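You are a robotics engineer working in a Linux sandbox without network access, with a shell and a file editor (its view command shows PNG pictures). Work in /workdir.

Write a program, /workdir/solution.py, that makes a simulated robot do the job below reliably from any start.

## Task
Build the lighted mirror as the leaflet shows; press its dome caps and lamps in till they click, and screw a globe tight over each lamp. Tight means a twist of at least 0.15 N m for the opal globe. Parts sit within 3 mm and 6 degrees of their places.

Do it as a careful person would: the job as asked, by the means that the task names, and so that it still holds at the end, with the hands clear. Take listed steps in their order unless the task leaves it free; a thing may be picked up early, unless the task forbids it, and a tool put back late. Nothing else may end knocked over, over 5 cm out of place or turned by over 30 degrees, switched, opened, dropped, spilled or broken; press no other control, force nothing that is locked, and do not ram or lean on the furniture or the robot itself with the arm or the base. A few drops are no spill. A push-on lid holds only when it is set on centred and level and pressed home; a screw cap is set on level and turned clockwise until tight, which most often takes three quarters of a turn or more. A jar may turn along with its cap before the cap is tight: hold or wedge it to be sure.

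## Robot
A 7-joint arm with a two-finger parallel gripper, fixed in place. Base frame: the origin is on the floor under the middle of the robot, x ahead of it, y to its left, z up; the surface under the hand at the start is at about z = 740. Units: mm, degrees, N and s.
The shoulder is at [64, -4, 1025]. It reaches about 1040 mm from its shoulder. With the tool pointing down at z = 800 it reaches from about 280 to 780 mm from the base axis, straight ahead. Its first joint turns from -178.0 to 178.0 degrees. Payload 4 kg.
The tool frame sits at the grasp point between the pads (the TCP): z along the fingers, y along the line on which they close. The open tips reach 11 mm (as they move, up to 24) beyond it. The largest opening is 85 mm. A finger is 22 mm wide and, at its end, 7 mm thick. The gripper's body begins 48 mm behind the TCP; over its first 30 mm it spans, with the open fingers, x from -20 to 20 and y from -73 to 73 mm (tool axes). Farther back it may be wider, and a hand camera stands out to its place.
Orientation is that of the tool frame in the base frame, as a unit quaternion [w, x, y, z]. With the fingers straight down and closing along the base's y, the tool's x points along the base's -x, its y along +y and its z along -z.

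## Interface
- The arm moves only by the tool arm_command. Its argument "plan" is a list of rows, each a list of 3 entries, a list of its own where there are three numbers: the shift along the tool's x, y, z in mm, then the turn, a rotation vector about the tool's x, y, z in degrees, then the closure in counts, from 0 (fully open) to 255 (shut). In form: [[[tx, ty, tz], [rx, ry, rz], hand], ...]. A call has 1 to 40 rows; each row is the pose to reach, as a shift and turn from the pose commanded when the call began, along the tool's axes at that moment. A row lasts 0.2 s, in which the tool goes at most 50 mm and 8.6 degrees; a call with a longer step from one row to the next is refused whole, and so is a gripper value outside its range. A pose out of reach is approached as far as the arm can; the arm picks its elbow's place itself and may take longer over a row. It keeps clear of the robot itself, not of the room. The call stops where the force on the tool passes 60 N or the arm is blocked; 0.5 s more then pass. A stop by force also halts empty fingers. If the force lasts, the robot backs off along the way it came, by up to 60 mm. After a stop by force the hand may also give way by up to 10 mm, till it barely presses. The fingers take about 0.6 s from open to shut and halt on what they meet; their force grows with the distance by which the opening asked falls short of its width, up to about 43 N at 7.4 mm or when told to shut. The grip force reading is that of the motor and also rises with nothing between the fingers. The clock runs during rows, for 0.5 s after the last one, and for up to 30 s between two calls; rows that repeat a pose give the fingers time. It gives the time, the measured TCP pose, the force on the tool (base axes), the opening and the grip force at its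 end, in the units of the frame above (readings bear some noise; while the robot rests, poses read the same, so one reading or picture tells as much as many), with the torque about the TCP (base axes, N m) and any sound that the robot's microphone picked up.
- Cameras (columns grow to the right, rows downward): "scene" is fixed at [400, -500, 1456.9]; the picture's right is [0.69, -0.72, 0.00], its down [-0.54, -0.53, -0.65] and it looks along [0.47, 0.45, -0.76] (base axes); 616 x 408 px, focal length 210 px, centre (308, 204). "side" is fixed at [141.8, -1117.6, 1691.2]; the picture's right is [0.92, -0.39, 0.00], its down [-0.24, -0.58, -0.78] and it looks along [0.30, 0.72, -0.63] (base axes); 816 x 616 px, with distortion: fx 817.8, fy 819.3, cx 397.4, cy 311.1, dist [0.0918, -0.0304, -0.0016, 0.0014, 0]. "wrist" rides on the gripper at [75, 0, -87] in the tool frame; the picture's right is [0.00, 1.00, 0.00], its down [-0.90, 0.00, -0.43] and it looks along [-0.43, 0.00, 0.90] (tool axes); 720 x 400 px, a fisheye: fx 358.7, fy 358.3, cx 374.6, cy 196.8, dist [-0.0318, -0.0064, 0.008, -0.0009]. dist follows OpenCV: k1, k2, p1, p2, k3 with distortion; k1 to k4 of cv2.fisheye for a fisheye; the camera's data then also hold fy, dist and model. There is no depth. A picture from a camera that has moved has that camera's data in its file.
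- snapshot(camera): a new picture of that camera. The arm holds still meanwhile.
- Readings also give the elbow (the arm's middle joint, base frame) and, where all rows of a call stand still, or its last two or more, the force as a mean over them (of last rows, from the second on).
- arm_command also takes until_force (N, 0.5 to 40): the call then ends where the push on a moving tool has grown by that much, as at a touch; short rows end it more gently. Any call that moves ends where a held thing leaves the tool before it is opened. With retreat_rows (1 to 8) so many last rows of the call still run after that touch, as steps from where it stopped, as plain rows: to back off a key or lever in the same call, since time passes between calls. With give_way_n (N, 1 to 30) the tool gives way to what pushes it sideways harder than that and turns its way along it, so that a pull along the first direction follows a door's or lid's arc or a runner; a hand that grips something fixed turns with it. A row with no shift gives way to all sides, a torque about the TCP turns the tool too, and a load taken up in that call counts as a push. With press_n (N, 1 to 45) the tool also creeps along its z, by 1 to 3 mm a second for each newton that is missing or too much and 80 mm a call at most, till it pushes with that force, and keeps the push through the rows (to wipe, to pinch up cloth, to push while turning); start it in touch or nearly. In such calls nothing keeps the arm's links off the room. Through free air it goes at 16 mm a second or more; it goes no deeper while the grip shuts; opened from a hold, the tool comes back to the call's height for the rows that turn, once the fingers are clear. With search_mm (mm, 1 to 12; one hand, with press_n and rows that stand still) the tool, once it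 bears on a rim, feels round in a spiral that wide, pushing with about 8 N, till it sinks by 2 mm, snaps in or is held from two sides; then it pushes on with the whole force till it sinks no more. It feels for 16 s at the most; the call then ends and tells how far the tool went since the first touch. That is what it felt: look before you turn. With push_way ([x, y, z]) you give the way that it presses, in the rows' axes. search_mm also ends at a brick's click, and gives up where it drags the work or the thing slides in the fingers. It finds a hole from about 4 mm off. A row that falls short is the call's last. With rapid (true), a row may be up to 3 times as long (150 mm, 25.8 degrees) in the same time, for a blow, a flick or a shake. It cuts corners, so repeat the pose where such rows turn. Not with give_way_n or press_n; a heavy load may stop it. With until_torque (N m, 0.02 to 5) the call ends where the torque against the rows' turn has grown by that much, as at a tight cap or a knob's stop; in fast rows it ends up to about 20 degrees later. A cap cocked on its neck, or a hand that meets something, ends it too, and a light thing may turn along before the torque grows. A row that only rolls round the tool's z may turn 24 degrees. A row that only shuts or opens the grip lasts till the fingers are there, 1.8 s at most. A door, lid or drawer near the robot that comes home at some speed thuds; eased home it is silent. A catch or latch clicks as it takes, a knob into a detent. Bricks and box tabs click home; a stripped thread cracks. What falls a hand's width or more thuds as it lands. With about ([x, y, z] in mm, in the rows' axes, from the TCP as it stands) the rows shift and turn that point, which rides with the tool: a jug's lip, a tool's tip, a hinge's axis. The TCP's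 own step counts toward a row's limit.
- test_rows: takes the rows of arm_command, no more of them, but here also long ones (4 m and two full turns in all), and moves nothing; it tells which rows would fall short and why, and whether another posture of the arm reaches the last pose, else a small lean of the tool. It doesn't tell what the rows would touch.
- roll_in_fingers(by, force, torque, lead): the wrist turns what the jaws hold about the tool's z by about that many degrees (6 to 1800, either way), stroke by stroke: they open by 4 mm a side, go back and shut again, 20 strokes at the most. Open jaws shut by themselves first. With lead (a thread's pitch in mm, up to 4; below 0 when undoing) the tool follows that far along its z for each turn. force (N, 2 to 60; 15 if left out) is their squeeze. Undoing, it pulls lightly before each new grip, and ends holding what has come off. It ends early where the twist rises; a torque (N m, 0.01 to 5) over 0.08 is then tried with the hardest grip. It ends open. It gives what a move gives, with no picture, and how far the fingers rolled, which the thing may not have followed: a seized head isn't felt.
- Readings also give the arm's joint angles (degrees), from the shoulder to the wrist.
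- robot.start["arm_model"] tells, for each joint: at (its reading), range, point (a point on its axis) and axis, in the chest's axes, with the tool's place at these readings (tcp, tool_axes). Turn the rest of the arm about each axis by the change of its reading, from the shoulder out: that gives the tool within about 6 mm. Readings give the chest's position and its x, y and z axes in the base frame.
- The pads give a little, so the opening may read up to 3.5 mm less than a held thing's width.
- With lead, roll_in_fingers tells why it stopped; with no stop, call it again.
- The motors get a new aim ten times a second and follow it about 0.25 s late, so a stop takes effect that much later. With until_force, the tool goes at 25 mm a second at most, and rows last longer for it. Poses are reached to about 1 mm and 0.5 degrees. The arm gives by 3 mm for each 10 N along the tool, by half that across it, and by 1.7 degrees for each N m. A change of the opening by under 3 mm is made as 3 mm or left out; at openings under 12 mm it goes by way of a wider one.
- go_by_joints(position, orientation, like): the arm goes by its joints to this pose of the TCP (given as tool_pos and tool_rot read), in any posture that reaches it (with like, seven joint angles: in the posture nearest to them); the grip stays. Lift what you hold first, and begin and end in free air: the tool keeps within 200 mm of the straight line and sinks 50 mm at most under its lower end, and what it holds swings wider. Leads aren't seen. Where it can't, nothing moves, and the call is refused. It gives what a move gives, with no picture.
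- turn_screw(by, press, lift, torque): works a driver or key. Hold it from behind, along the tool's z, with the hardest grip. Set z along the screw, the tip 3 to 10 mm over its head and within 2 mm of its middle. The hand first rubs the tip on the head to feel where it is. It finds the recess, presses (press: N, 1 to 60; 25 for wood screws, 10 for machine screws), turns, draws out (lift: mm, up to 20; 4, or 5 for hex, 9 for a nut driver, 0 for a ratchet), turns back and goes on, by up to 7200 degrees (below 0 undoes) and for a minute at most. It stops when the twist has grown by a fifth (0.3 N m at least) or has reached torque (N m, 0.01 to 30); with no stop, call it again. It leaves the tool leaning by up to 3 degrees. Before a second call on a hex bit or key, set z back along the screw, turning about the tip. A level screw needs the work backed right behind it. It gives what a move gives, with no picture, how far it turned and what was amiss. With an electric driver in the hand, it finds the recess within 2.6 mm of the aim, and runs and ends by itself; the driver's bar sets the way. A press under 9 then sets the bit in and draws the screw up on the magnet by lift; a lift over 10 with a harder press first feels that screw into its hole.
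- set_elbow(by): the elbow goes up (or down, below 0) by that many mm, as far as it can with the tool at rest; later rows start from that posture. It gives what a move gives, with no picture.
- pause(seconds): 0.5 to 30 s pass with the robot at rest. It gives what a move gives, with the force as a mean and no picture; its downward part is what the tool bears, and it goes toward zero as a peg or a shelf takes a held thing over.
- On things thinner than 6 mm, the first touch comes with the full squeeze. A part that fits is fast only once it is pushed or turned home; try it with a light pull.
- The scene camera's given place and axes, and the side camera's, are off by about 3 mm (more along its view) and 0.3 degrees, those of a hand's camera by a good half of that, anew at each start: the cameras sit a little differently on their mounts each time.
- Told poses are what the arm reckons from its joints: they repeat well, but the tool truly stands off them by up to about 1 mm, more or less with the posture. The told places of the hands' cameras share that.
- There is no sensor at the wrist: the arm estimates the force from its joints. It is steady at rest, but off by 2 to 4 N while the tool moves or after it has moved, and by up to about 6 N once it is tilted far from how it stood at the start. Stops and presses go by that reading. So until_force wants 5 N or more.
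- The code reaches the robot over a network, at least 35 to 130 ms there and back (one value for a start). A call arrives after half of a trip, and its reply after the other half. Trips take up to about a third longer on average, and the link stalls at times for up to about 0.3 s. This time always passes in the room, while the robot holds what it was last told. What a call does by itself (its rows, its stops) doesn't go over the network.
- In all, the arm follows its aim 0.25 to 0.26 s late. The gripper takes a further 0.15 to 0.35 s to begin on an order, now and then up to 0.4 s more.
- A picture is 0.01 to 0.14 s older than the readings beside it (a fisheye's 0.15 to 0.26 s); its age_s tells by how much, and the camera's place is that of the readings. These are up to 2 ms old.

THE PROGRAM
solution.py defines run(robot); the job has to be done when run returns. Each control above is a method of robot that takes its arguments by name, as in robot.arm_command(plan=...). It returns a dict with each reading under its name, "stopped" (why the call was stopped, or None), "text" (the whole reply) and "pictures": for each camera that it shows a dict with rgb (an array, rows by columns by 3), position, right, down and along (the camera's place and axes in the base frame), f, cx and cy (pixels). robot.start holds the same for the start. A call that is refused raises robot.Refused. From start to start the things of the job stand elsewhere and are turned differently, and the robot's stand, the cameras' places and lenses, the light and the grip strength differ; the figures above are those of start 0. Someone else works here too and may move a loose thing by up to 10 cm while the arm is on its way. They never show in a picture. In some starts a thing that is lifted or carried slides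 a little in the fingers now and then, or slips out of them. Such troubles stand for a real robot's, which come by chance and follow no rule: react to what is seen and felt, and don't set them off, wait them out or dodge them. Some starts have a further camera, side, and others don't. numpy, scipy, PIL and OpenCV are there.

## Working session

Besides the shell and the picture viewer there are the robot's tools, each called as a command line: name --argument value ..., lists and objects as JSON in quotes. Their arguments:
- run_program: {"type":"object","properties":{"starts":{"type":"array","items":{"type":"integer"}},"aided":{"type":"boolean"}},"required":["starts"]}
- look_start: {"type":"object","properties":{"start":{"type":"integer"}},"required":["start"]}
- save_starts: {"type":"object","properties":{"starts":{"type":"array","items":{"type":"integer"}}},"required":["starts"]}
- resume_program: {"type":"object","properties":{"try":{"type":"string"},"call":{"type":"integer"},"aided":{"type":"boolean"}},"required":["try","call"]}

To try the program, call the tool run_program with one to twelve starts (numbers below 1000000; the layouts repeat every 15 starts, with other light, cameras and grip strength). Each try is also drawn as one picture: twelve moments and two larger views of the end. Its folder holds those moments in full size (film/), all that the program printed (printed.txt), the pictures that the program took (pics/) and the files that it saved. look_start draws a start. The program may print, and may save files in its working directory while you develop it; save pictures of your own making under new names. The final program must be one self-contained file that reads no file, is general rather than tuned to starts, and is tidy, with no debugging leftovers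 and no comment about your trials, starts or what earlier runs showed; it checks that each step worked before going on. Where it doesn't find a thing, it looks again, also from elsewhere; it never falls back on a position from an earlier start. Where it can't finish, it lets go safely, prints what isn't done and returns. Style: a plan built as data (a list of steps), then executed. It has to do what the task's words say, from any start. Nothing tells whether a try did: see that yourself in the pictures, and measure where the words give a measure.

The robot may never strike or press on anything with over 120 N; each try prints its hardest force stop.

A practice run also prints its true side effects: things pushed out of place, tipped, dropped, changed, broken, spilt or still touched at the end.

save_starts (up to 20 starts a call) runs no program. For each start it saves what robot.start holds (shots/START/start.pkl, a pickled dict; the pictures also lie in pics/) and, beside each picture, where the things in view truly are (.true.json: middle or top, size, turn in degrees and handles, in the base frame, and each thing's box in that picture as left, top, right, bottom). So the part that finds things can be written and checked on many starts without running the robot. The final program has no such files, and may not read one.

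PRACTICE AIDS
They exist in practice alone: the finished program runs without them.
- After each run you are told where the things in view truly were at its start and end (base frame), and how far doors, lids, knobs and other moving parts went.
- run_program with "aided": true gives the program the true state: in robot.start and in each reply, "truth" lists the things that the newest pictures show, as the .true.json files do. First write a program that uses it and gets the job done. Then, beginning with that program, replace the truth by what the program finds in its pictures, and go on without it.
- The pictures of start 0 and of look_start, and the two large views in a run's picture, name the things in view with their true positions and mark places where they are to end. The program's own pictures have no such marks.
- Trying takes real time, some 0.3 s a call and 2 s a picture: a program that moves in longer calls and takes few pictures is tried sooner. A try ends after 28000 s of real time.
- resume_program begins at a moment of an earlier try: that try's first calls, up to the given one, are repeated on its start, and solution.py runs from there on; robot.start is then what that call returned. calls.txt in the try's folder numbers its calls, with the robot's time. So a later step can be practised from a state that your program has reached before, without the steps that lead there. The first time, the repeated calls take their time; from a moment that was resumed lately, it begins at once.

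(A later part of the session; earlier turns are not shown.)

```bash
cd /workdir; ls; wc -l src/*.py; cat mk.sh; cat src/60_job.py
```

```text
__pycache__
lib.py
log.txt
mk.sh
pics
runs
shots
solution.py
src
src_015
src_016
src_021
src_022
src_023
start0
t
v
    19 src/00_head.py
    27 src/05_sizes.py
   128 src/10_geometry.py
    49 src/15_hand.py
   132 src/20_camera.py
   194 src/25_fitting.py
   181 src/30_things.py
   404 src/35_table.py
   235 src/50_arm.py
   316 src/55_planner.py
   453 src/60_job.py
  2138 total
#!/bin/bash
# usage: ./mk.sh [dev files appended]
cd /workdir; python3 - "$@" <<'P'
import sys,glob
parts=[open(f).read().strip('\n') for f in sorted(glob.glob('src/*.py'))]
open('lib.py','w').write('\n\n\n'.join(parts)+'\n')
open('solution.py','w').write('\n\n\n'.join(parts+[open(f).read().strip('\n') for f in sys.argv[1:]])+'\n')
P
python3 -m py_compile solution.py
# ---------------------------------------------------------------- the job

COUNTS = {CAP: len(PINS), LAMP: len(SOCKETS), GLOBE: len(SOCKETS)}
ATTEMPTS = 8
WRIST_SWING = 140.0     # how far the last joint turns either way in a stroke


class Builder:
    def __init__(self, robot):
        self.arm = Arm(robot)
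        self.table = self.planner = self.hold = self.pane_source = None
        self.surveys = 0
        self.wound = 0.0    # how far the globe in the hand is screwed on

    def travel(self, goal, *then):
        """Goes to goal over everything, in a posture from which the poses in then can be reached too."""
        arm = self.arm
        arm.lift_elbow()
        corners = self.planner.route(goal, self.hold)
        if (arm.awkward and self.hold is None) or not arm.reaches(*corners, *then):
            self.straighten()
            corners = self.planner.route(goal, self.hold)
            if not arm.reaches(*corners, *then):
                raise Trouble("a pose is out of reach")
        arm.move(*corners)
        if norm(arm.state["force"]) > 14:
            raise Trouble("the hand has met something on its way")

    def straighten(self):
        """Takes the arm back to its plain posture, high over the near edge of the table."""
        arm = self.arm
        side = bearing(arm.aim[:3, 3] - arm.shoulder)
        point = arm.shoulder * [1, 1, 0] + apply(rot_z(side), (440, 0, self.table.chart.level + 260))
        lifted = raised(arm.aim, max(self.table.chart.level + 150 - arm.aim[2, 3], 0))
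        arm.follow(arm.path(arm.aim, arm.eased(lifted, FULL_SPAN - 20)))
        drawn_in = arm.eased(shift(*point - lifted[:3, 3]) @ lifted, FULL_SPAN - 20)
        if arm.reaches(drawn_in):
            arm.follow(arm.path(arm.aim, drawn_in))
        arm.lift_elbow()
        arm.go_by_joints(shift(*point) @ hand_turn(side, 10))

    # -- looking

    def find_frame(self):
        """Looks round the robot until the frame is in sight."""
        arm, views = self.arm, []
        first = bearing(arm.pose[:3, 3] - arm.shoulder)
        arm.closure = 0
        for side in sorted(range(-50, 51, 25), key=lambda side: abs(side - first / 3)):
            point = arm.shoulder * [1, 1, 0] + apply(rot_z(side), (480, 0, TABLE_GUESS))
            arm.go_by_joints(arm.aimed(point, 440, side, 25))
            arm.stay()
            views.append(arm.look())
            arm.camera.wood = wood_colour(views[-1:])
            frame = spot_frame([View(arm.camera, v.rgb, v.tool, v.width) for v in views], arm.shoulder)
            if frame is not None:
                self.table = Table(frame)
                self.planner = Planner(arm, self.table)
                return
        raise Trouble("the frame is nowhere to be seen")

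    def survey(self):
        """Takes pictures of the whole table, each time from other places, and reads them."""
        arm, table, relief, views = self.arm, self.table, self.table.relief(), []
        dx, dy = ((0, 0), (40, 50), (70, -60), (20, -30))[self.surveys % 4]
        if self.hold is not None:
            raise Trouble("the hand is not free")
        arm.closure = 0
        for row, (x, pitch) in enumerate(((-300, 5), (-100, 20), (140, 40))):
            for y in (400, 130, -130, -400)[::(-1) ** row]:
                point = apply(table.chart.origin, (x + dx, y + dy, 0))
                poses = [arm.aimed(point, 400, bearing(point - arm.shoulder), p) for p in range(pitch, 70, 5)]
                pose = next((p for p in poses if arm.strain(p) < 0.7 and relief.hand_lack(p[None], 85, 40)[0] < 0),
                            poses[-1])
                if self.surveys:
                    self.travel(pose)
                else:
                    arm.move(pose)
                if abs(arm.joints[2]) > 35 and not views:
                    arm.go_by_joints(pose)
                views.append(arm.look())
        if not self.surveys:
            calibrate(views)
            arm.camera.wood = wood_colour(views)
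        self.surveys += 1
        table.read(views, {kind: count - sum(k is kind for k, _ in table.seated) for kind, count in COUNTS.items()})

    def inspect(self, part):
        """Measures a loose part from close by, from two sides or, where in doubt, from three."""
        views, seen = [], part
        self.arm.closure = 0
        for pose in self.planner.viewpoints(part.centre, self.table.relief(part)):
            self.travel(pose)
            views.append(self.arm.look())
            if len(views) > 1:
                seen = self.table.measure_again(part, views)
                if seen.likeness > (0.8 if part.kind is LAMP else 0.96):
                    break
        if seen.likeness < 0.5:
            raise Trouble(f"the {part.kind.name} is not where it was")
        part.pose, part.likeness = self.table.grounded(seen), seen.likeness

    def look_at_hold(self):
        """Corrects the held part's pose by a picture."""
        view, hold = self.arm.look(), self.hold
        part = Part(hold.kind, view.tool @ hold.pose)
        if hold.kind.give:
            seen = refine(view, part, part.axes(view.tool[:3, 1]), hold.kind.give)
            if seen.likeness > 0.5:
                hold.pose = inverse(view.tool) @ seen.pose

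    def check_hold(self):
        if abs(self.arm.width - self.hold.width) > 5:
            raise Trouble("what the hand held has slipped out")

    # -- taking and putting down

    def choose(self, kind):
        """The part of this kind that is surest and easiest to take; one that has fallen on the frame goes first."""
        parts = [part for part in self.table.loose if part.kind is kind]
        if not parts:
            raise Trouble(f"no {kind.name} in sight")
        return min(parts, key=lambda part: self.planner.grasp(part, self.table.relief(part), limit=9).cost
                   + 20 * max(0.7 - part.likeness, 0)
                   - 8 * (self.table.on_frame(part.centre) and not self.planner.whim))

    def take(self, part, to_use):
        """Grips a loose part and lifts it; returns False where the fingers have no room for that."""
        arm, kind = self.arm, part.kind
        if kind is not LAMP or self.table.place_under(part) is None:
            self.inspect(part)
        grasp = self.planner.grasp(part, self.table.relief(part), to_use)
        if grasp.tool is None:
            return False
        arm.closure = closure_for(grasp.opening)
        self.travel(raised(grasp.tool, 50 if kind is GLOBE else 40), grasp.tool)
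        view = self.table.uncluttered([arm.look()], part.centre)[0]
        seen = refine(view, part, shift(*part.centre), (3, 3, 0, 0, 0, 0))
        if seen.likeness < 0.35 or norm(seen.centre - part.centre) > 6:
            raise Trouble(f"the {kind.name} is not where it was")
        tool = shift(*seen.centre - part.centre) @ grasp.tool
        arm.move(raised(tool, 30))
        if arm.lower(tool, 0) > 4.5:
            raise Trouble(f"the fingers met something beside the {kind.name}")
        if arm.stopped:
            arm.rise(1.3)
        self.hold = grasp.hold
        self.hold.pose[[0, 2], 3] = (inverse(arm.pose) @ seen.pose)[[0, 2], 3]
        self.grip()
        self.table.loose.remove(part)
        arm.rise(45)
        self.check_hold()
        self.look_at_hold()
        return True

    def make_room(self, part):
        """Takes a neighbour out of the way, or else drags the part itself into the open."""
        table, planner = self.table, self.planner
        if planner.grasp(part, table.relief(*table.loose)).tool is not None:
            for other in sorted(table.loose, key=lambda other: norm(other.centre - part.centre))[1:4]:
                if self.take(other, to_use=False):
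                    self.put_down(to_use=False)
                    return
        self.drag(part, range(0, 360, 30))

    def drag(self, part, angles):
        """Slides or rolls a part a little way under the shut finger tips, toward one of these angles."""
        arm, rake = self.arm, self.planner.raking(part, angles)
        arm.closure = closure_for(0)
        self.travel(raised(rake.tool, 30), rake.tool)
        arm.lower(rake.tool, 3, force=5)
        arm.follow(arm.path(arm.aim, shift(*rake.way - 0.5 * UP) @ arm.aim, 3.0), until_force=20)
        arm.rise(40)
        part.pose = shift(*0.7 * rake.way) @ part.pose

    def put_down(self, to_use):
        """Sets the held part on a free place of the table."""
        arm, kind = self.arm, self.hold.kind
        place = self.planner.resting_place(self.hold, to_use, arm.aim[:3, 3])
        self.travel(raised(place.tool, 30), place.tool)
        arm.lower(place.tool, 6)
        arm.rise(0.6)
        self.let_go(14)
        part = Part(kind, place.tool @ place.hold.pose)
        self.table.loose.append(part)
        arm.rise(50)
        return part

    def grip(self):
        self.arm.grip(self.hold.width)
        self.check_hold()

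    def let_go(self, gap):
        width, self.hold, self.wound = self.hold.width, None, 0.0
        self.arm.open(width + gap)

    def fetch(self, part):
        """Ends with the part in the hand, held so that it can be put in."""
        for attempt in range(7):
            if not self.take(part, to_use=True):
                self.make_room(part)
            elif self.hold.ready and self.planner.seating(self.hold, self.table.relief()).tool is not None:
                return
            else:
                part = self.put_down(to_use=True)
                if part.kind is LAMP and attempt in (2, 4):     # its blade stands awkwardly: roll it over
                    self.drag(part, [bearing(part.pose[:3, 2]) + side for side in (90, -90)])
        raise Trouble(f"could not get a good hold of a {part.kind.name}")

    # -- putting in

    def present(self):
        """Brings the held part just over a free pin or socket. Gives that place and the tool's pose when it is home."""
        arm, table, hold = self.arm, self.table, self.hold
        for _ in range(3):
            seating = self.planner.seating(hold, table.relief()) if hold.ready else NO_CHOICE
            if seating.tool is None:
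                break
            self.travel(raised(seating.tool, hold.kind.hover), seating.tool)
            self.check_hold()
            frame = self.follow_frame(arm.look())
            at, spin = seating.place
            seat = levelled(frame @ flat_pose(*at, SEAT_HEIGHT, spin))
            tool = seat @ inverse(hold.pose)
            change = inverse(seating.tool) @ tool
            if norm(change[:3, 3]) < 4 and norm(turn_of(change)) < 6:
                arm.move(raised(tool, hold.kind.hover - 8), step=10)
                tool = shift(*(tool[:3, 3] - arm.pose[:3, 3]) * [0.5, 0.5, 0]) @ tool
                return (hold.kind, at), flat_pose(*at, SEAT_HEIGHT, spin), tool
        raise Trouble(f"the {hold.kind.name} does not sit right in the hand")

    def engage(self, tool, entry):
        """Lowers the held thing onto its pin or into its socket. Gives its height over its seat."""
        arm = self.arm
        height = arm.lower(tool, 2, gently=entry + 4)
        if height > entry + 4.5:
            raise Trouble("something is in the way")
        for width in (3, 5):
            if height < entry - 3:
                break
            arm.search(10, width)
            height = arm.pose[2, 3] - tool[2, 3]
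            if norm(arm.pose[:2, 3] - tool[:2, 3]) > 6:
                raise Trouble("the hand has slid off the place")
        return height

    def push_home(self, part):
        """Presses a part that has fallen into place with the shut finger tips. Gives whether it is fast then."""
        arm, table, at = self.arm, self.table, self.table.place_under(part)
        if at is None:
            return False
        seat = flat_pose(*at, SEAT_HEIGHT, 90)
        poses, costs = self.planner.touching(Part(part.kind, table.frame @ seat), table.relief(part))
        tool = poses[costs.argmin()]
        if costs.min() < math.inf:
            arm.closure = closure_for(0)
            self.travel(raised(tool, 30), tool)
            if -3 < arm.lower(tool, 5) < 6:
                arm.press(36)
            arm.rise(40)
        if arm.clicks <= len(table.seated):     # each seated part has clicked once
            return False
        table.loose.remove(part)
        table.seated[part.kind, at] = seat
        return True

    def press_in(self, kind):
        """A cap or lamp: onto its place, and pressed until it clicks."""
        arm, part = self.arm, self.choose(kind)
        if self.push_home(part):
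            return
        self.fetch(part)
        place, seat, tool = self.present()
        clicks = arm.clicks
        if self.engage(tool, kind.entry) > kind.entry - 2 and arm.clicks == clicks:
            raise Trouble(f"the {kind.name} does not go in")
        for force in (26, 38):
            if arm.clicks == clicks:
                arm.press(force)
        if arm.clicks == clicks:
            raise Trouble(f"the {kind.name} did not click")
        self.let_go(9)
        self.table.seated[place] = seat
        arm.rise(45)

    def screw_on(self, kind):
        """A globe: over a lamp, and turned clockwise until it is tight."""
        arm = self.arm
        self.fetch(self.choose(kind))
        place, seat, tool = self.present()
        if arm.lower(raised(tool, kind.entry), 6) > 4:
            raise Trouble("the globe does not go over the lamp")
        self.check_hold()
        axis, stalls = (tool @ self.hold.pose)[:3, 3], 0
        while stalls < 3 or self.wound < THREAD_ANGLE - 60:
            if stalls > 5:
                raise Trouble("the globe jams")
            if self.wound > THREAD_ANGLE + 900:
                raise Trouble("the globe does not get tight")
            if arm.joints[6] < 40 - WRIST_SWING:
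                self.wind_back(axis)
            angle = self.twist(axis, arm.joints[6] + WRIST_SWING)
            self.wound += max(angle, 0)
            stalls = (stalls * (angle < 25) + 1) * bool(arm.stopped)
        self.check_hold()
        self.let_go(9)
        self.table.seated[place] = seat
        arm.rise(45)

    def wind_back(self, axis):
        """Takes a new grip on the globe, with the wrist turned back for another stroke."""
        arm = self.arm
        arm.open(self.hold.width + 9)
        centred = shift(*axis[:2] - arm.aim[:2, 3], 1) @ arm.aim
        self.hold.pose[:2, 3] = 0
        arm.follow(arm.path(arm.aim, centred, 3.0), rest=0)
        arm.roll(arm.joints[6] - WRIST_SWING)
        arm.lift_elbow()
        self.grip()

    def twist(self, axis, angle):
        """Turns the held globe clockwise along its thread, with a light push, until it resists. Gives the angle."""
        arm, start, before = self.arm, self.arm.aim, self.arm.joints[6]
        poses = [raised(turned_at(start, rot_z(-a), axis), -1 - THREAD_PITCH * a / 360)
                 for a in np.linspace(0, angle, math.ceil(angle / 8.2) + 1)[1:]]
        if not arm.follow(poses, rest=1, until_torque=0.3) and "torque" not in arm.stopped:
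            raise Trouble(f"the arm {arm.stopped}")
        rolled = before - arm.joints[6]
        return rolled + wrap(bearing(start[:3, 0]) - bearing(arm.pose[:3, 0]) - rolled)

    def lay_pane(self, _):
        """The pane: by its boss onto the frame's four pins, the boss toward the switch."""
        arm, table = self.arm, self.table
        seat = shift(0, 0, FRAME_TOP)
        grip = min((shift(BOSS_AT, 0, 28) @ hand_turn(heading) for heading in (90, -90)),
                   key=lambda grip: arm.strain(np.array([table.pane @ grip, table.frame @ seat @ grip])).max())
        arm.closure = 0
        self.travel(raised(table.frame @ seat @ grip, 65))
        self.follow_frame(arm.look())
        self.take_pane(grip)
        target = table.frame @ seat
        self.travel(raised(target @ inverse(self.hold.pose), 30))
        self.check_hold()
        view = arm.look()
        pane, fit = table.fit_pane([view], view.tool @ self.hold.pose)
        if fit < 0.3:
            raise Trouble("the pane has shifted in the hand")
        tool = target @ inverse(pane) @ view.tool
        arm.move(raised(tool, 20), step=8)
        self.engage(tool, PIN_TOP - FRAME_TOP)
        if not arm.stopped and arm.pose[2, 3] > tool[2, 3] + 1:
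            arm.lower(tool, 2)
        if arm.pose[2, 3] > tool[2, 3] + 5:
            raise Trouble("the pane does not go onto the pins")
        self.let_go(16)
        table.pane, table.pane_home = target, True
        arm.closure = 0
        arm.rise(70)
        view = arm.look()
        self.follow_frame(view)
        pane, fit = table.fit_pane([view], table.pane)
        off = inverse(table.pane) @ pane
        if fit < 0.3 or norm(off[:3, 3]) > 3 or norm(turn_of(off)) > 2:
            table.pane_home = False
            raise Trouble("the pane does not lie in its place")

    def take_pane(self, grip):
        arm, table = self.arm, self.table
        self.travel(raised(table.pane @ grip, 60), table.pane @ grip)
        pane, fit = table.fit_pane([arm.look()], table.pane)
        if fit < 0.4:
            raise Trouble("the pane is not where it was")
        self.pane_source = pane @ grip
        arm.closure = closure_for(2 * BOSS_RADIUS + 16)
        arm.move(raised(self.pane_source, 28))
        if arm.lower(self.pane_source, 0) > 4:
            raise Trouble("the fingers met something over the pane")
        self.hold = Hold(None, inverse(grip), 2 * BOSS_RADIUS)
        self.hold.pose[2, 3] = (inverse(arm.pose) @ pane)[2, 3]
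        self.grip()
        table.pane = None
        arm.rise(30, step=8)

    def follow_frame(self, view):
        """Corrects the frame's place by a close picture."""
        held = [] if self.hold is None else [apply(view.tool, self.hold.points)]
        frame, fit = self.table.fit_frame([view], held)
        if fit < 0.35:
            raise Trouble("the frame is not where it was")
        self.table.move_frame(frame)
        return frame

    # -- carrying out steps

    def recover(self):
        """Frees the hand after a failure."""
        arm = self.arm
        if self.wound:
            angle, self.wound = min(self.wound, THREAD_ANGLE) + 360, 0.0
            arm.unscrew(angle)
            arm.grip(self.hold.width)
        if self.hold is None or abs(arm.width - self.hold.width) > 5:
            self.hold = None
            arm.open(arm.width + 8)
            arm.rise(50)
        elif self.hold.kind is None:
            arm.rise(25)
            self.travel(raised(self.pane_source, 30))
            arm.lower(self.pane_source, 8)
            self.let_go(16)
            arm.rise(50)
        else:
            arm.rise(40)
            self.put_down(to_use=True)

    def carry_out(self, action, kind):
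        """Does one step, looking at the whole table anew after each failure."""
        for attempt in range(ATTEMPTS):
            try:
                if self.table is None:
                    self.find_frame()
                if attempt or not self.surveys:
                    self.survey()
                self.planner.whim = 0.8 * max(attempt - 1, 0)
                action(self, kind)
                return True
            except (Trouble, self.arm.robot.Refused) as trouble:
                print(f"Trouble: {trouble}.")
            for _ in range(3):
                try:
                    self.recover()
                    break
                except (Trouble, self.arm.robot.Refused) as trouble:
                    print(f"Trouble: {trouble}.")
                    if self.planner is not None:
                        self.planner.whim += 1
        return False


PLAN = ([("lay the pane on the pins", Builder.lay_pane, None)]
        + [(f"press in dome cap {n + 1}", Builder.press_in, CAP) for n in range(COUNTS[CAP])]
        + [(f"press in lamp {n + 1}", Builder.press_in, LAMP) for n in range(COUNTS[LAMP])]
        + [(f"screw on globe {n + 1}", Builder.screw_on, GLOBE) for n in range(COUNTS[GLOBE])])


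def run(robot):
    builder = Builder(robot)
    for number, (_, action, kind) in enumerate(PLAN):
        if not builder.carry_out(action, kind):
            print("Not done: " + "; ".join(name for name, _, _ in PLAN[number:]) + ".")
            return
    builder.arm.rise(100)
    print("The mirror is built.")
```

```bash
cd /workdir; cat src/00_head.py src/05_sizes.py src/55_planner.py
```

```text
"""Builds the lighted mirror: pane, dome caps, capsule lamps, opal globes.

Lengths are in mm, angles in degrees, and a pose is a 4 x 4 matrix in the base frame.
"""
import copy
import itertools
import math
from dataclasses import dataclass
from functools import cached_property, lru_cache

import cv2
import numpy as np
from scipy import ndimage
from scipy.optimize import least_squares
from scipy.spatial.transform import Rotation


class Trouble(Exception):
    """A step did not work."""
# ---------------------------------------------------------------- sizes

UPPER_ARM, FOREARM, WRIST_TO_TCP = 420.8, 314.3, 309.5
FULL_SPAN = 735.0                       # from the shoulder to the wrist of the stretched arm
PAD_HALF, PAD_LENGTH = 11.0, 37.5
LENS_RADIUS, PALM_ROW = 1.0, 0.47       # where the fisheye's picture ends, in focal lengths from its centre
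PITCHES = np.arange(-45, 61, 7.5)       # at which the hand can work close to the table

# The frame's axes: x away from the switch, z up from the table.
TABLE_GUESS = 740.0
FRAME_HALF, FRAME_TOP, PANEL_HALF = (120, 150), 22.0, (90.1, 70.1)
PINS = [(80, 60), (80, -60), (-80, 60), (-80, -60)]
SOCKETS = [(82, -114), (82, 114), (0, -114), (0, 114), (-82, -114), (-82, 114)]
PIN_TOP = SOCKET_TOP = 34.0
SEAT_HEIGHT = 26.0                      # of the foot of a cap, lamp or globe that is home
PANE_HALF, PANE_THICK = (95, 75), 4.0
BOSS_AT, BOSS_RADIUS, BOSS_TOP = -41.0, 24.8, 22.0
BOARD_HALF, BOARD_TOP = (114, 114), 8.0
RIB_AT, RIB_HALF, RIB_TOP = 54.0, (5, 66), 16.0     # the pane lies on two ribs of its board
RACK_HALF, RACK_TOP, RACK_TO_TRAY = (9.2, 102.3), 20.0, 81.0
PEGS = [(x, y) for x in (4, 78) for y in (-74, 0, 74)]
LEAFLET_HALF, LEAFLET_FOOT, LEAFLET_LENGTH, LEAFLET_LEAN = 210.0, 192.0, 303.0, 28.0
THREAD_PITCH, THREAD_ANGLE = 2.0, 1090.0

# Tints: how much more red and blue than the wood a thing holds.
WHITE, PINK, GOLD, YELLOW = (-0.09, 0.22), (0.07, 0.29), (0.15, -0.4), (0.10, -0.47)
CLOTH_RED = -0.27                       # only the blue cloth holds less red than this
# ---------------------------------------------------------------- choosing grasps, places and ways

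STAGING_COST = 3.0      # of putting a part down to take it anew
GAPS = ((18, 0.0), (10, 0.2), (5, 0.6))     # how much wider than a part the fingers may open, and the cost of each
RAKE_LENGTH = 25.0
CORE = box((-3, 0, 3), (-3, 0, 3), (-3, 0, 3))


@dataclass
class Hold:
    """A thing in the hand: its pose in the tool's axes, its points there, and its width between the pads."""
    kind: Kind
    pose: np.ndarray
    width: float

    @property
    def points(self):
        return apply(self.pose, PANE_POINTS if self.kind is None else self.kind.points[::3])

    @property
    def square(self):
        """Whether the pads bear on its sides, so that pitching the hand tilts it."""
        return abs(self.pose[1, 2]) < 0.15

    @property
    def pitch(self):
        """The hand's pitch at which it stands upright."""
        return math.degrees(math.atan2(self.pose[0, 2], -self.pose[2, 2]))

    @property
    def ready(self):
        return self.square and self.kind.pitches[0] <= self.pitch <= self.kind.pitches[1]

    def best_rest(self, pitch_now):
        """The number of the handiest rest in which it can be put down, and the hand's pitch for that."""
        if self.square:
            for number, tilt in enumerate(self.kind.rests):
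                pitch = min(wrap(self.pitch + tilt), wrap(self.pitch - tilt), key=lambda p: abs(p - 8))
                if PITCHES[0] - 3 <= pitch <= PITCHES[-1] + 3:
                    return number, pitch
        return len(self.kind.rests) - 1, pitch_now

    def drop(self, pitch):
        """How far it hangs over the table when the finger tips touch."""
        turn, tips = hand_turn(0, pitch), box((-PAD_HALF, PAD_HALF), (0,), (tip_of(self.width),))
        return max(0.0, apply(turn, self.points)[:, 2].min() - apply(turn, tips)[:, 2].min())


@dataclass
class Choice:
    """A pose for the tool, with what goes with it."""
    cost: float
    tool: np.ndarray = None
    opening: float = None
    hold: Hold = None
    place: tuple = None     # a pin or socket, and the way round to put a part in there
    way: np.ndarray = None  # along which to drag a part


NO_CHOICE = Choice(math.inf)


def cost_of(choice):
    return choice.cost


class Planner:
    def __init__(self, arm, table):
        self.arm, self.table = arm, table
        self.random = np.random.default_rng(0)
        self.whim = 0.0     # grows after a failure, so that the next choice is another

    def effort(self, poses):
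        """The cost of poses for the arm."""
        strain = self.arm.strain(poses)
        return np.where(strain > 1.02, np.inf, 1.5 * strain ** 3) + self.whim * self.random.random(np.shape(strain))

    def viewpoints(self, centre, relief):
        """Three poses from which the camera sees a point closely, from different sides."""
        side = bearing(centre - self.arm.shoulder)
        options = list(itertools.product((190, 260), (0, -40, 40, -80, 80), range(0, 61, 15), (0, -45, 45, -90, 90)))
        poses = np.array([self.arm.aimed(centre, distance, side + turn, pitch) @ shift(-25, across, 0)
                          for distance, turn, pitch, across in options])
        eyes = (poses @ self.arm.camera.mount)[:, :3, 3]
        costs = self.effort(poses) + [abs(angle_between(eye - centre, UP) - 30) / 25 + distance / 90 + abs(turn) / 200
                                      + 5 * (not relief.shows(eye, centre))
                                      for eye, (distance, turn, _, _) in zip(eyes, options)]
        costs[relief.hand_lack(poses, 85, 12) > -15] = np.inf
        for _ in range(3):
            best = costs.argmin()
            if np.isinf(costs[best]):
                raise Trouble("no way to look at a part")
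            yield poses[best]
            costs += [abs(angle_between(eye - centre, eyes[best] - centre) - 55) / 20
                      + norm(turn_of(pose.T @ poses[best])) / 100 for eye, pose in zip(eyes, poses)]

    # -- grasps

    def grasp(self, part, relief, to_use=True, limit=math.inf):
        """The best way to take a part: to put it in, or else to put it down so that it then can be."""
        kind, heading = part.kind, bearing(part.pose[:3, 2])
        if kind is GLOBE or not 10 < part.tilt < 170:
            turns = range(0, 360, 15)
        else:
            turns = [0, 180] + [side + skew for side in (90, -90) for skew in (0, -10, 10, -20, 20)]
        hands = [hand_turn(heading + turn, pitch) for turn in turns for pitch in PITCHES]
        best = self.best_grasp(part, hands, relief, to_use, limit)
        if kind is GLOBE and math.isinf(best.cost):
            leaning = [hand @ rot_x(lean) for hand in hands for lean in (-24, -12, 12, 24)]
            best = self.best_grasp(part, leaning, relief, to_use, limit)
        return best

    def best_grasp(self, part, hands, relief, to_use, limit):
        """The best grasp with the hand turned in one of these ways."""
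        kind, options = part.kind, []
        efforts = self.effort(np.array([shift(*part.centre + 8 * UP - 15 * turn[:3, 2]) @ turn for turn in hands]))
        for turn, cost in zip(hands, efforts):
            hold = Hold(kind, turn.T @ part.pose, np.ptp(part.points @ turn[:3, 1]))
            if not hold.square:
                cost += 1.5 + math.degrees(math.asin(min(abs(hold.pose[1, 2]), 1))) / (90 if kind is GLOBE else 10)
            if hold.ready and to_use:
                cost += abs(hold.pitch + 30 * (kind is LAMP)) / (150 if kind is LAMP else 30)
            else:
                cost += STAGING_COST * (1 + hold.best_rest(pitch_of(turn))[0]) + abs(pitch_of(turn)) / 200
            options.append((cost, turn, hold))
        best = Choice(limit)
        for cost, turn, hold in sorted(options, key=lambda option: option[0]):
            if cost >= best.cost:
                break
            if kind is GLOBE:
                choice = self.fit_round(part, turn, hold.width, relief)
            else:
                choice = self.fit_fingers(part, turn, hold, relief, hold.ready and to_use)
            choice.cost += cost
            if choice.cost < best.cost and hold.ready and to_use:
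                choice.cost += min(self.seating(choice.hold, relief).cost, STAGING_COST + 1)
            best = min(best, choice, key=cost_of)
        return best

    @staticmethod
    def fit_round(part, turn, width, relief):
        """Tries the fingers round a globe, from deep and wide to shallow and narrow."""
        across = (part.points - part.centre) @ turn[:3, 1]
        places = [(x, depth) for depth in (13, 10, 7) for x in (0, -4, 4)]
        poses = np.array([shift(*part.centre) @ turn @ shift(x, across.min() + width / 2, depth - tip_of(width))
                          for x, depth in places])
        costs = np.array([(13 - depth) / 8 + abs(x) / 12 for x, depth in places])
        costs[relief.lack(poses, hand_points(round(width))[0], 0) > -0.8] = np.inf
        best = Choice(math.inf)
        for gap, penalty in GAPS:
            if penalty + costs.min() >= best.cost:
                break
            tight, wide = (relief.hand_lack(poses, width + gap, margin) > -1.3 for margin in (2, 6))
            total = np.where(tight, np.inf, costs + penalty + wide)
            if total.min() < best.cost:
                tool = poses[total.argmin()]
                best = Choice(total.min(), tool, width + gap, Hold(GLOBE, inverse(tool) @ part.pose, width))
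        return best

    @staticmethod
    def fit_fingers(part, turn, hold, relief, ready):
        """Tries the fingers at some places along a cap or lamp, each as low as the things round it allow."""
        kind, width, pitch = part.kind, hold.width, pitch_of(turn)
        side, tip = turn[:3, 1], tip_of(width)
        ahead, sin, cos = np.cross(UP, side), math.sin(math.radians(pitch)), math.cos(math.radians(pitch))
        contacts = apply(part.pose, kind.contacts) if hold.square else part.centre + CORE
        middle, spread = contacts.mean(0), part.points @ side
        middle = middle + side * ((spread.min() + spread.max()) / 2 - middle @ side)
        poses = np.array([shift(*(middle + ahead * (11 * sin + offset) - 13 * cos * UP - tip * turn[:3, 2])) @ turn
                          for offset in np.arange(-12, 12.1, 1.5)])

        def grip_at(lifts):
            local = (contacts - (poses[:, :3, 3] + lifts[:, None] * UP)[:, None]) @ turn[:3, :3]
            depth = np.minimum(PAD_HALF - np.abs(local[..., 0]), tip - local[..., 2])
            return np.clip(depth, 0, 1).mean(1), np.clip(depth / 4, 0, 1).mean(1)

        axis, corners = part.pose[:3, 2], apply(turn, box((-PAD_HALF, PAD_HALF), (0,), (tip,)))
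        bare = (corners @ axis).min() + (poses[:, :3, 3] - part.pose[:3, 3]) @ axis
        lowest = np.maximum(relief.lack(poses, hand_points(round(width))[0], 0) + 0.8, 0)
        if ready and part.tilt < 10:
            lowest = np.maximum(lowest, kind.bare + 0.1 - bare)
        least = 0.4 if hold.square else 0.6
        best = Choice(math.inf)
        for gap, penalty in GAPS:
            if penalty >= best.cost or grip_at(lowest)[0].max() < least:
                break
            lifts, safe_lifts = (np.maximum(relief.hand_lack(poses, width + gap, margin) + 1.3, lowest)
                                 for margin in (2, 6))
            share, firm = grip_at(lifts)
            costs = np.where(share < least, np.inf, penalty + 1.5 * (1 - firm) + 2 * (share - grip_at(safe_lifts)[0]))
            costs[ready & (bare + lifts * axis[2] < kind.bare)] = np.inf
            for i in np.argsort(costs):
                if costs[i] >= best.cost:
                    break
                tool = raised(poses[i], lifts[i])
                held = Hold(kind, inverse(tool) @ part.pose, width)
                cost = costs[i] + (0 if ready else (held.drop(held.best_rest(pitch)[1]) / 4) ** 2)
                if cost < best.cost:
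                    best = Choice(cost, tool, width + gap, held)
        return best

    def seating(self, hold, relief):
        """The best free pin or socket for a held part, and the way round to put it in."""
        kind, occupied = hold.kind, [self.table.place_under(part) for part in self.table.loose]
        places = [at for at in self.table.free_places(kind) if at not in occupied]
        if not places:
            return NO_CHOICE
        options = list(itertools.product(places, 90 + np.arange(kind.spins) * 360 / kind.spins))
        to_tool = inverse(hold.pose)
        poses = np.array([self.table.frame @ flat_pose(*at, SEAT_HEIGHT, spin) @ to_tool for at, spin in options])
        costs = self.effort(poses) + [0.25 * places.index(at) for at, _ in options]
        if kind is GLOBE:       # the wrist is to start wound back, so that its first stroke is long
            costs += [abs(wrap(bearing(pose[:3, 0]) - bearing(self.arm.wrist_of(pose)) - 110)) / 15 for pose in poses]
            costs -= min(costs.min(), 2)
        best = NO_CHOICE
        for i in np.argsort(costs):
            if costs[i] >= best.cost:
                break
            tight, wide = (relief.hand_lack(poses[i:i + 1], hold.width + 9, margin)[0] for margin in (0, 4))
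            cost = costs[i] + 0.8 * (wide > 0.5)
            if tight < (0.5 if kind is CAP else -1.5) and cost < best.cost:
                best = Choice(cost, poses[i], place=options[i])
        return best

    def resting_place(self, hold, to_use, away_from):
        """Where to put a held part down, so that it can be taken again in a better way."""
        table, chart, kind = self.table, self.table.chart, hold.kind
        relief = table.relief()
        spots = chart.ground[10::20, 10::20].reshape(-1, 3)
        spots = spots[chart.at(table.inland, spots)]
        lowest = chart.at(cv2.erode(relief.heights, disc(22)), spots)
        flat = (relief.at(spots, 44) < lowest + 1) & (lowest < chart.level + 1)
        spots = np.column_stack([spots[:, :2], lowest])[flat]
        costs = (np.abs(np.linalg.norm((spots - self.arm.shoulder)[:, :2], axis=1) - 480) / 150
                 + np.linalg.norm(spots - away_from, axis=1) / 1500
                 + np.linalg.norm(spots - table.frame[:3, 3], axis=1) / 300 + (relief.at(spots, 90) - spots[:, 2]) / 60
                 + 3 * (np.linalg.norm(spots - away_from, axis=1) < 100) * (not to_use)
                 + self.whim * self.random.random(len(spots)))
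        rest, pitch = hold.best_rest(pitch_of(self.arm.aim))
        limit = STAGING_COST if rest == 0 else 12   # from its handiest rest, the next grasp is to be the last
        best = NO_CHOICE
        for count, i in enumerate(np.argsort(costs)[:60]):
            if count >= 4 and best.cost < costs[i] + 12:
                break
            for heading in range(0, 360, 30):
                turn = hand_turn(heading, pitch)
                points = apply(turn, hold.points)
                tool = shift(*(spots[i] - [*points[:, :2].mean(0), points[:, 2].min()])) @ turn
                lying, tool = Part(kind, tool @ hold.pose), raised(tool, hold.drop(pitch))
                cost = costs[i] + self.effort(tool) + self.arm.awkward * norm(turn_of(self.arm.aim.T @ tool)) / 30
                if cost < best.cost and relief.hand_lack(tool[None], hold.width + 14, 8)[0] < 1.5:
                    after = self.grasp(lying, relief, limit=min(best.cost - cost, limit)).cost if to_use else 0
                    held = Hold(kind, inverse(tool) @ lying.pose, hold.width)
                    best = min(best, Choice(cost + after + 12 * (after == limit), tool, hold=held), key=cost_of)
        if best is NO_CHOICE:
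            raise Trouble("no free place on the table")
        return best

    def touching(self, part, relief):
        """Poses in which the shut finger tips bear on a part's top, and their costs."""
        turns = [hand_turn(heading, pitch) for heading in range(0, 360, 15) for pitch in range(0, 61, 15)]
        tips = box((-PAD_HALF + 3, PAD_HALF - 3), (0,), (tip_of(0),))
        touches = [apply(turn, tips[:1] if turn[2, 0] else tips).mean(0) for turn in turns]
        top = shift(*part.centre[:2], part.points[:, 2].max())
        poses = np.array([top @ shift(*-touch) @ turn for touch, turn in zip(touches, turns)])
        return poses, self.effort(poses) + poses[:, 2, 0] + np.where(relief.hand_lack(poses, 0, 1) > 0.5, np.inf, 0)

    def raking(self, part, angles):
        """Where to bear on a part's top, and toward which of these angles to drag it so that it can be gripped."""
        relief, best = self.table.relief(part), NO_CHOICE
        poses, costs = self.touching(part, relief)
        for angle in angles:
            way = apply(rot_z(angle), (RAKE_LENGTH, 0, 0))
            moved = Part(part.kind, shift(*way) @ part.pose)
            fall = moved.points[:, 2].min() - relief.at(moved.points).max()
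            if fall < -2 or not self.table.chart.at(self.table.inland, moved.centre):
                continue
            total = costs + np.where(relief.hand_lack(shift(*way) @ poses, 0, 3) > 0.5, np.inf, 0)
            moved.pose = raised(moved.pose, -fall)
            cost = total.min() + (relief.at(moved.points, 14).mean() - moved.points[:, 2].min()) / 3
            if cost < best.cost:
                cost += self.grasp(moved, relief, to_use=False, limit=10).cost
                best = min(best, Choice(cost, poses[total.argmin()], way=way), key=cost_of)
        if best is NO_CHOICE:
            raise Trouble(f"no room for the fingers round the {part.kind.name}")
        return best

    # -- ways

    def route(self, goal, hold):
        """Corners of a way to goal: up, across at a height that clears everything, and down."""
        arm, relief, start = self.arm, self.table.relief(), self.arm.aim
        middle = (start[:3, 3] + goal[:3, 3]) / 2
        hub = apply(self.table.frame, (-90, apply(inverse(self.table.frame), middle)[1], 130))
        vias = [[shift(*point) @ hand_turn(bearing(point - arm.shoulder) + turn, pitch)]
                for point in (middle, hub) for turn, pitch in ((0, 10), (-70, 0), (70, 0))]
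        width, found = max(arm.width, 85 - arm.closure / 3), []
        for via in [[]] + vias:
            stops = [start] + via + [goal]
            poses = np.array([start] + [p for a, b in zip(stops, stops[1:]) for p in arm.path(a, b, 14.0)])
            lack = relief.hand_lack(poses, width, 8)
            if hold is not None:
                lack = np.maximum(lack, relief.lack(poses, hold.points, 8))
            if lack.max() > -12:
                level = (poses[:, 2, 3] + lack).max() + 18
                poses[:, 2, 3] = np.maximum(poses[:, 2, 3], level)
                stops = [start] + [raised(stop, max(level - stop[2, 3], 0)) for stop in stops] + [goal]
            strain = arm.strain(np.array([arm.eased(pose, FULL_SPAN - 10) for pose in poses[::2]]))
            length = sum(norm(a[:3, 3] - b[:3, 3]) for a, b in zip(stops, stops[1:]))
            excess = max(strain.max() - max(strain[0], strain[-1], 0.95), 0)
            found.append((length + 60 * len(via) + 1500 * excess, stops))
            if not via and excess == 0 and length < norm(start[:3, 3] - goal[:3, 3]) + 160:
                break
        stops = min(found, key=lambda option: option[0])[1]
        corners = [b for a, b in zip(stops, stops[1:-1]) if not np.allclose(a, b) and not np.allclose(b, goal)]
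        return [arm.eased(corner, FULL_SPAN - 10) for corner in corners] + [goal]
```

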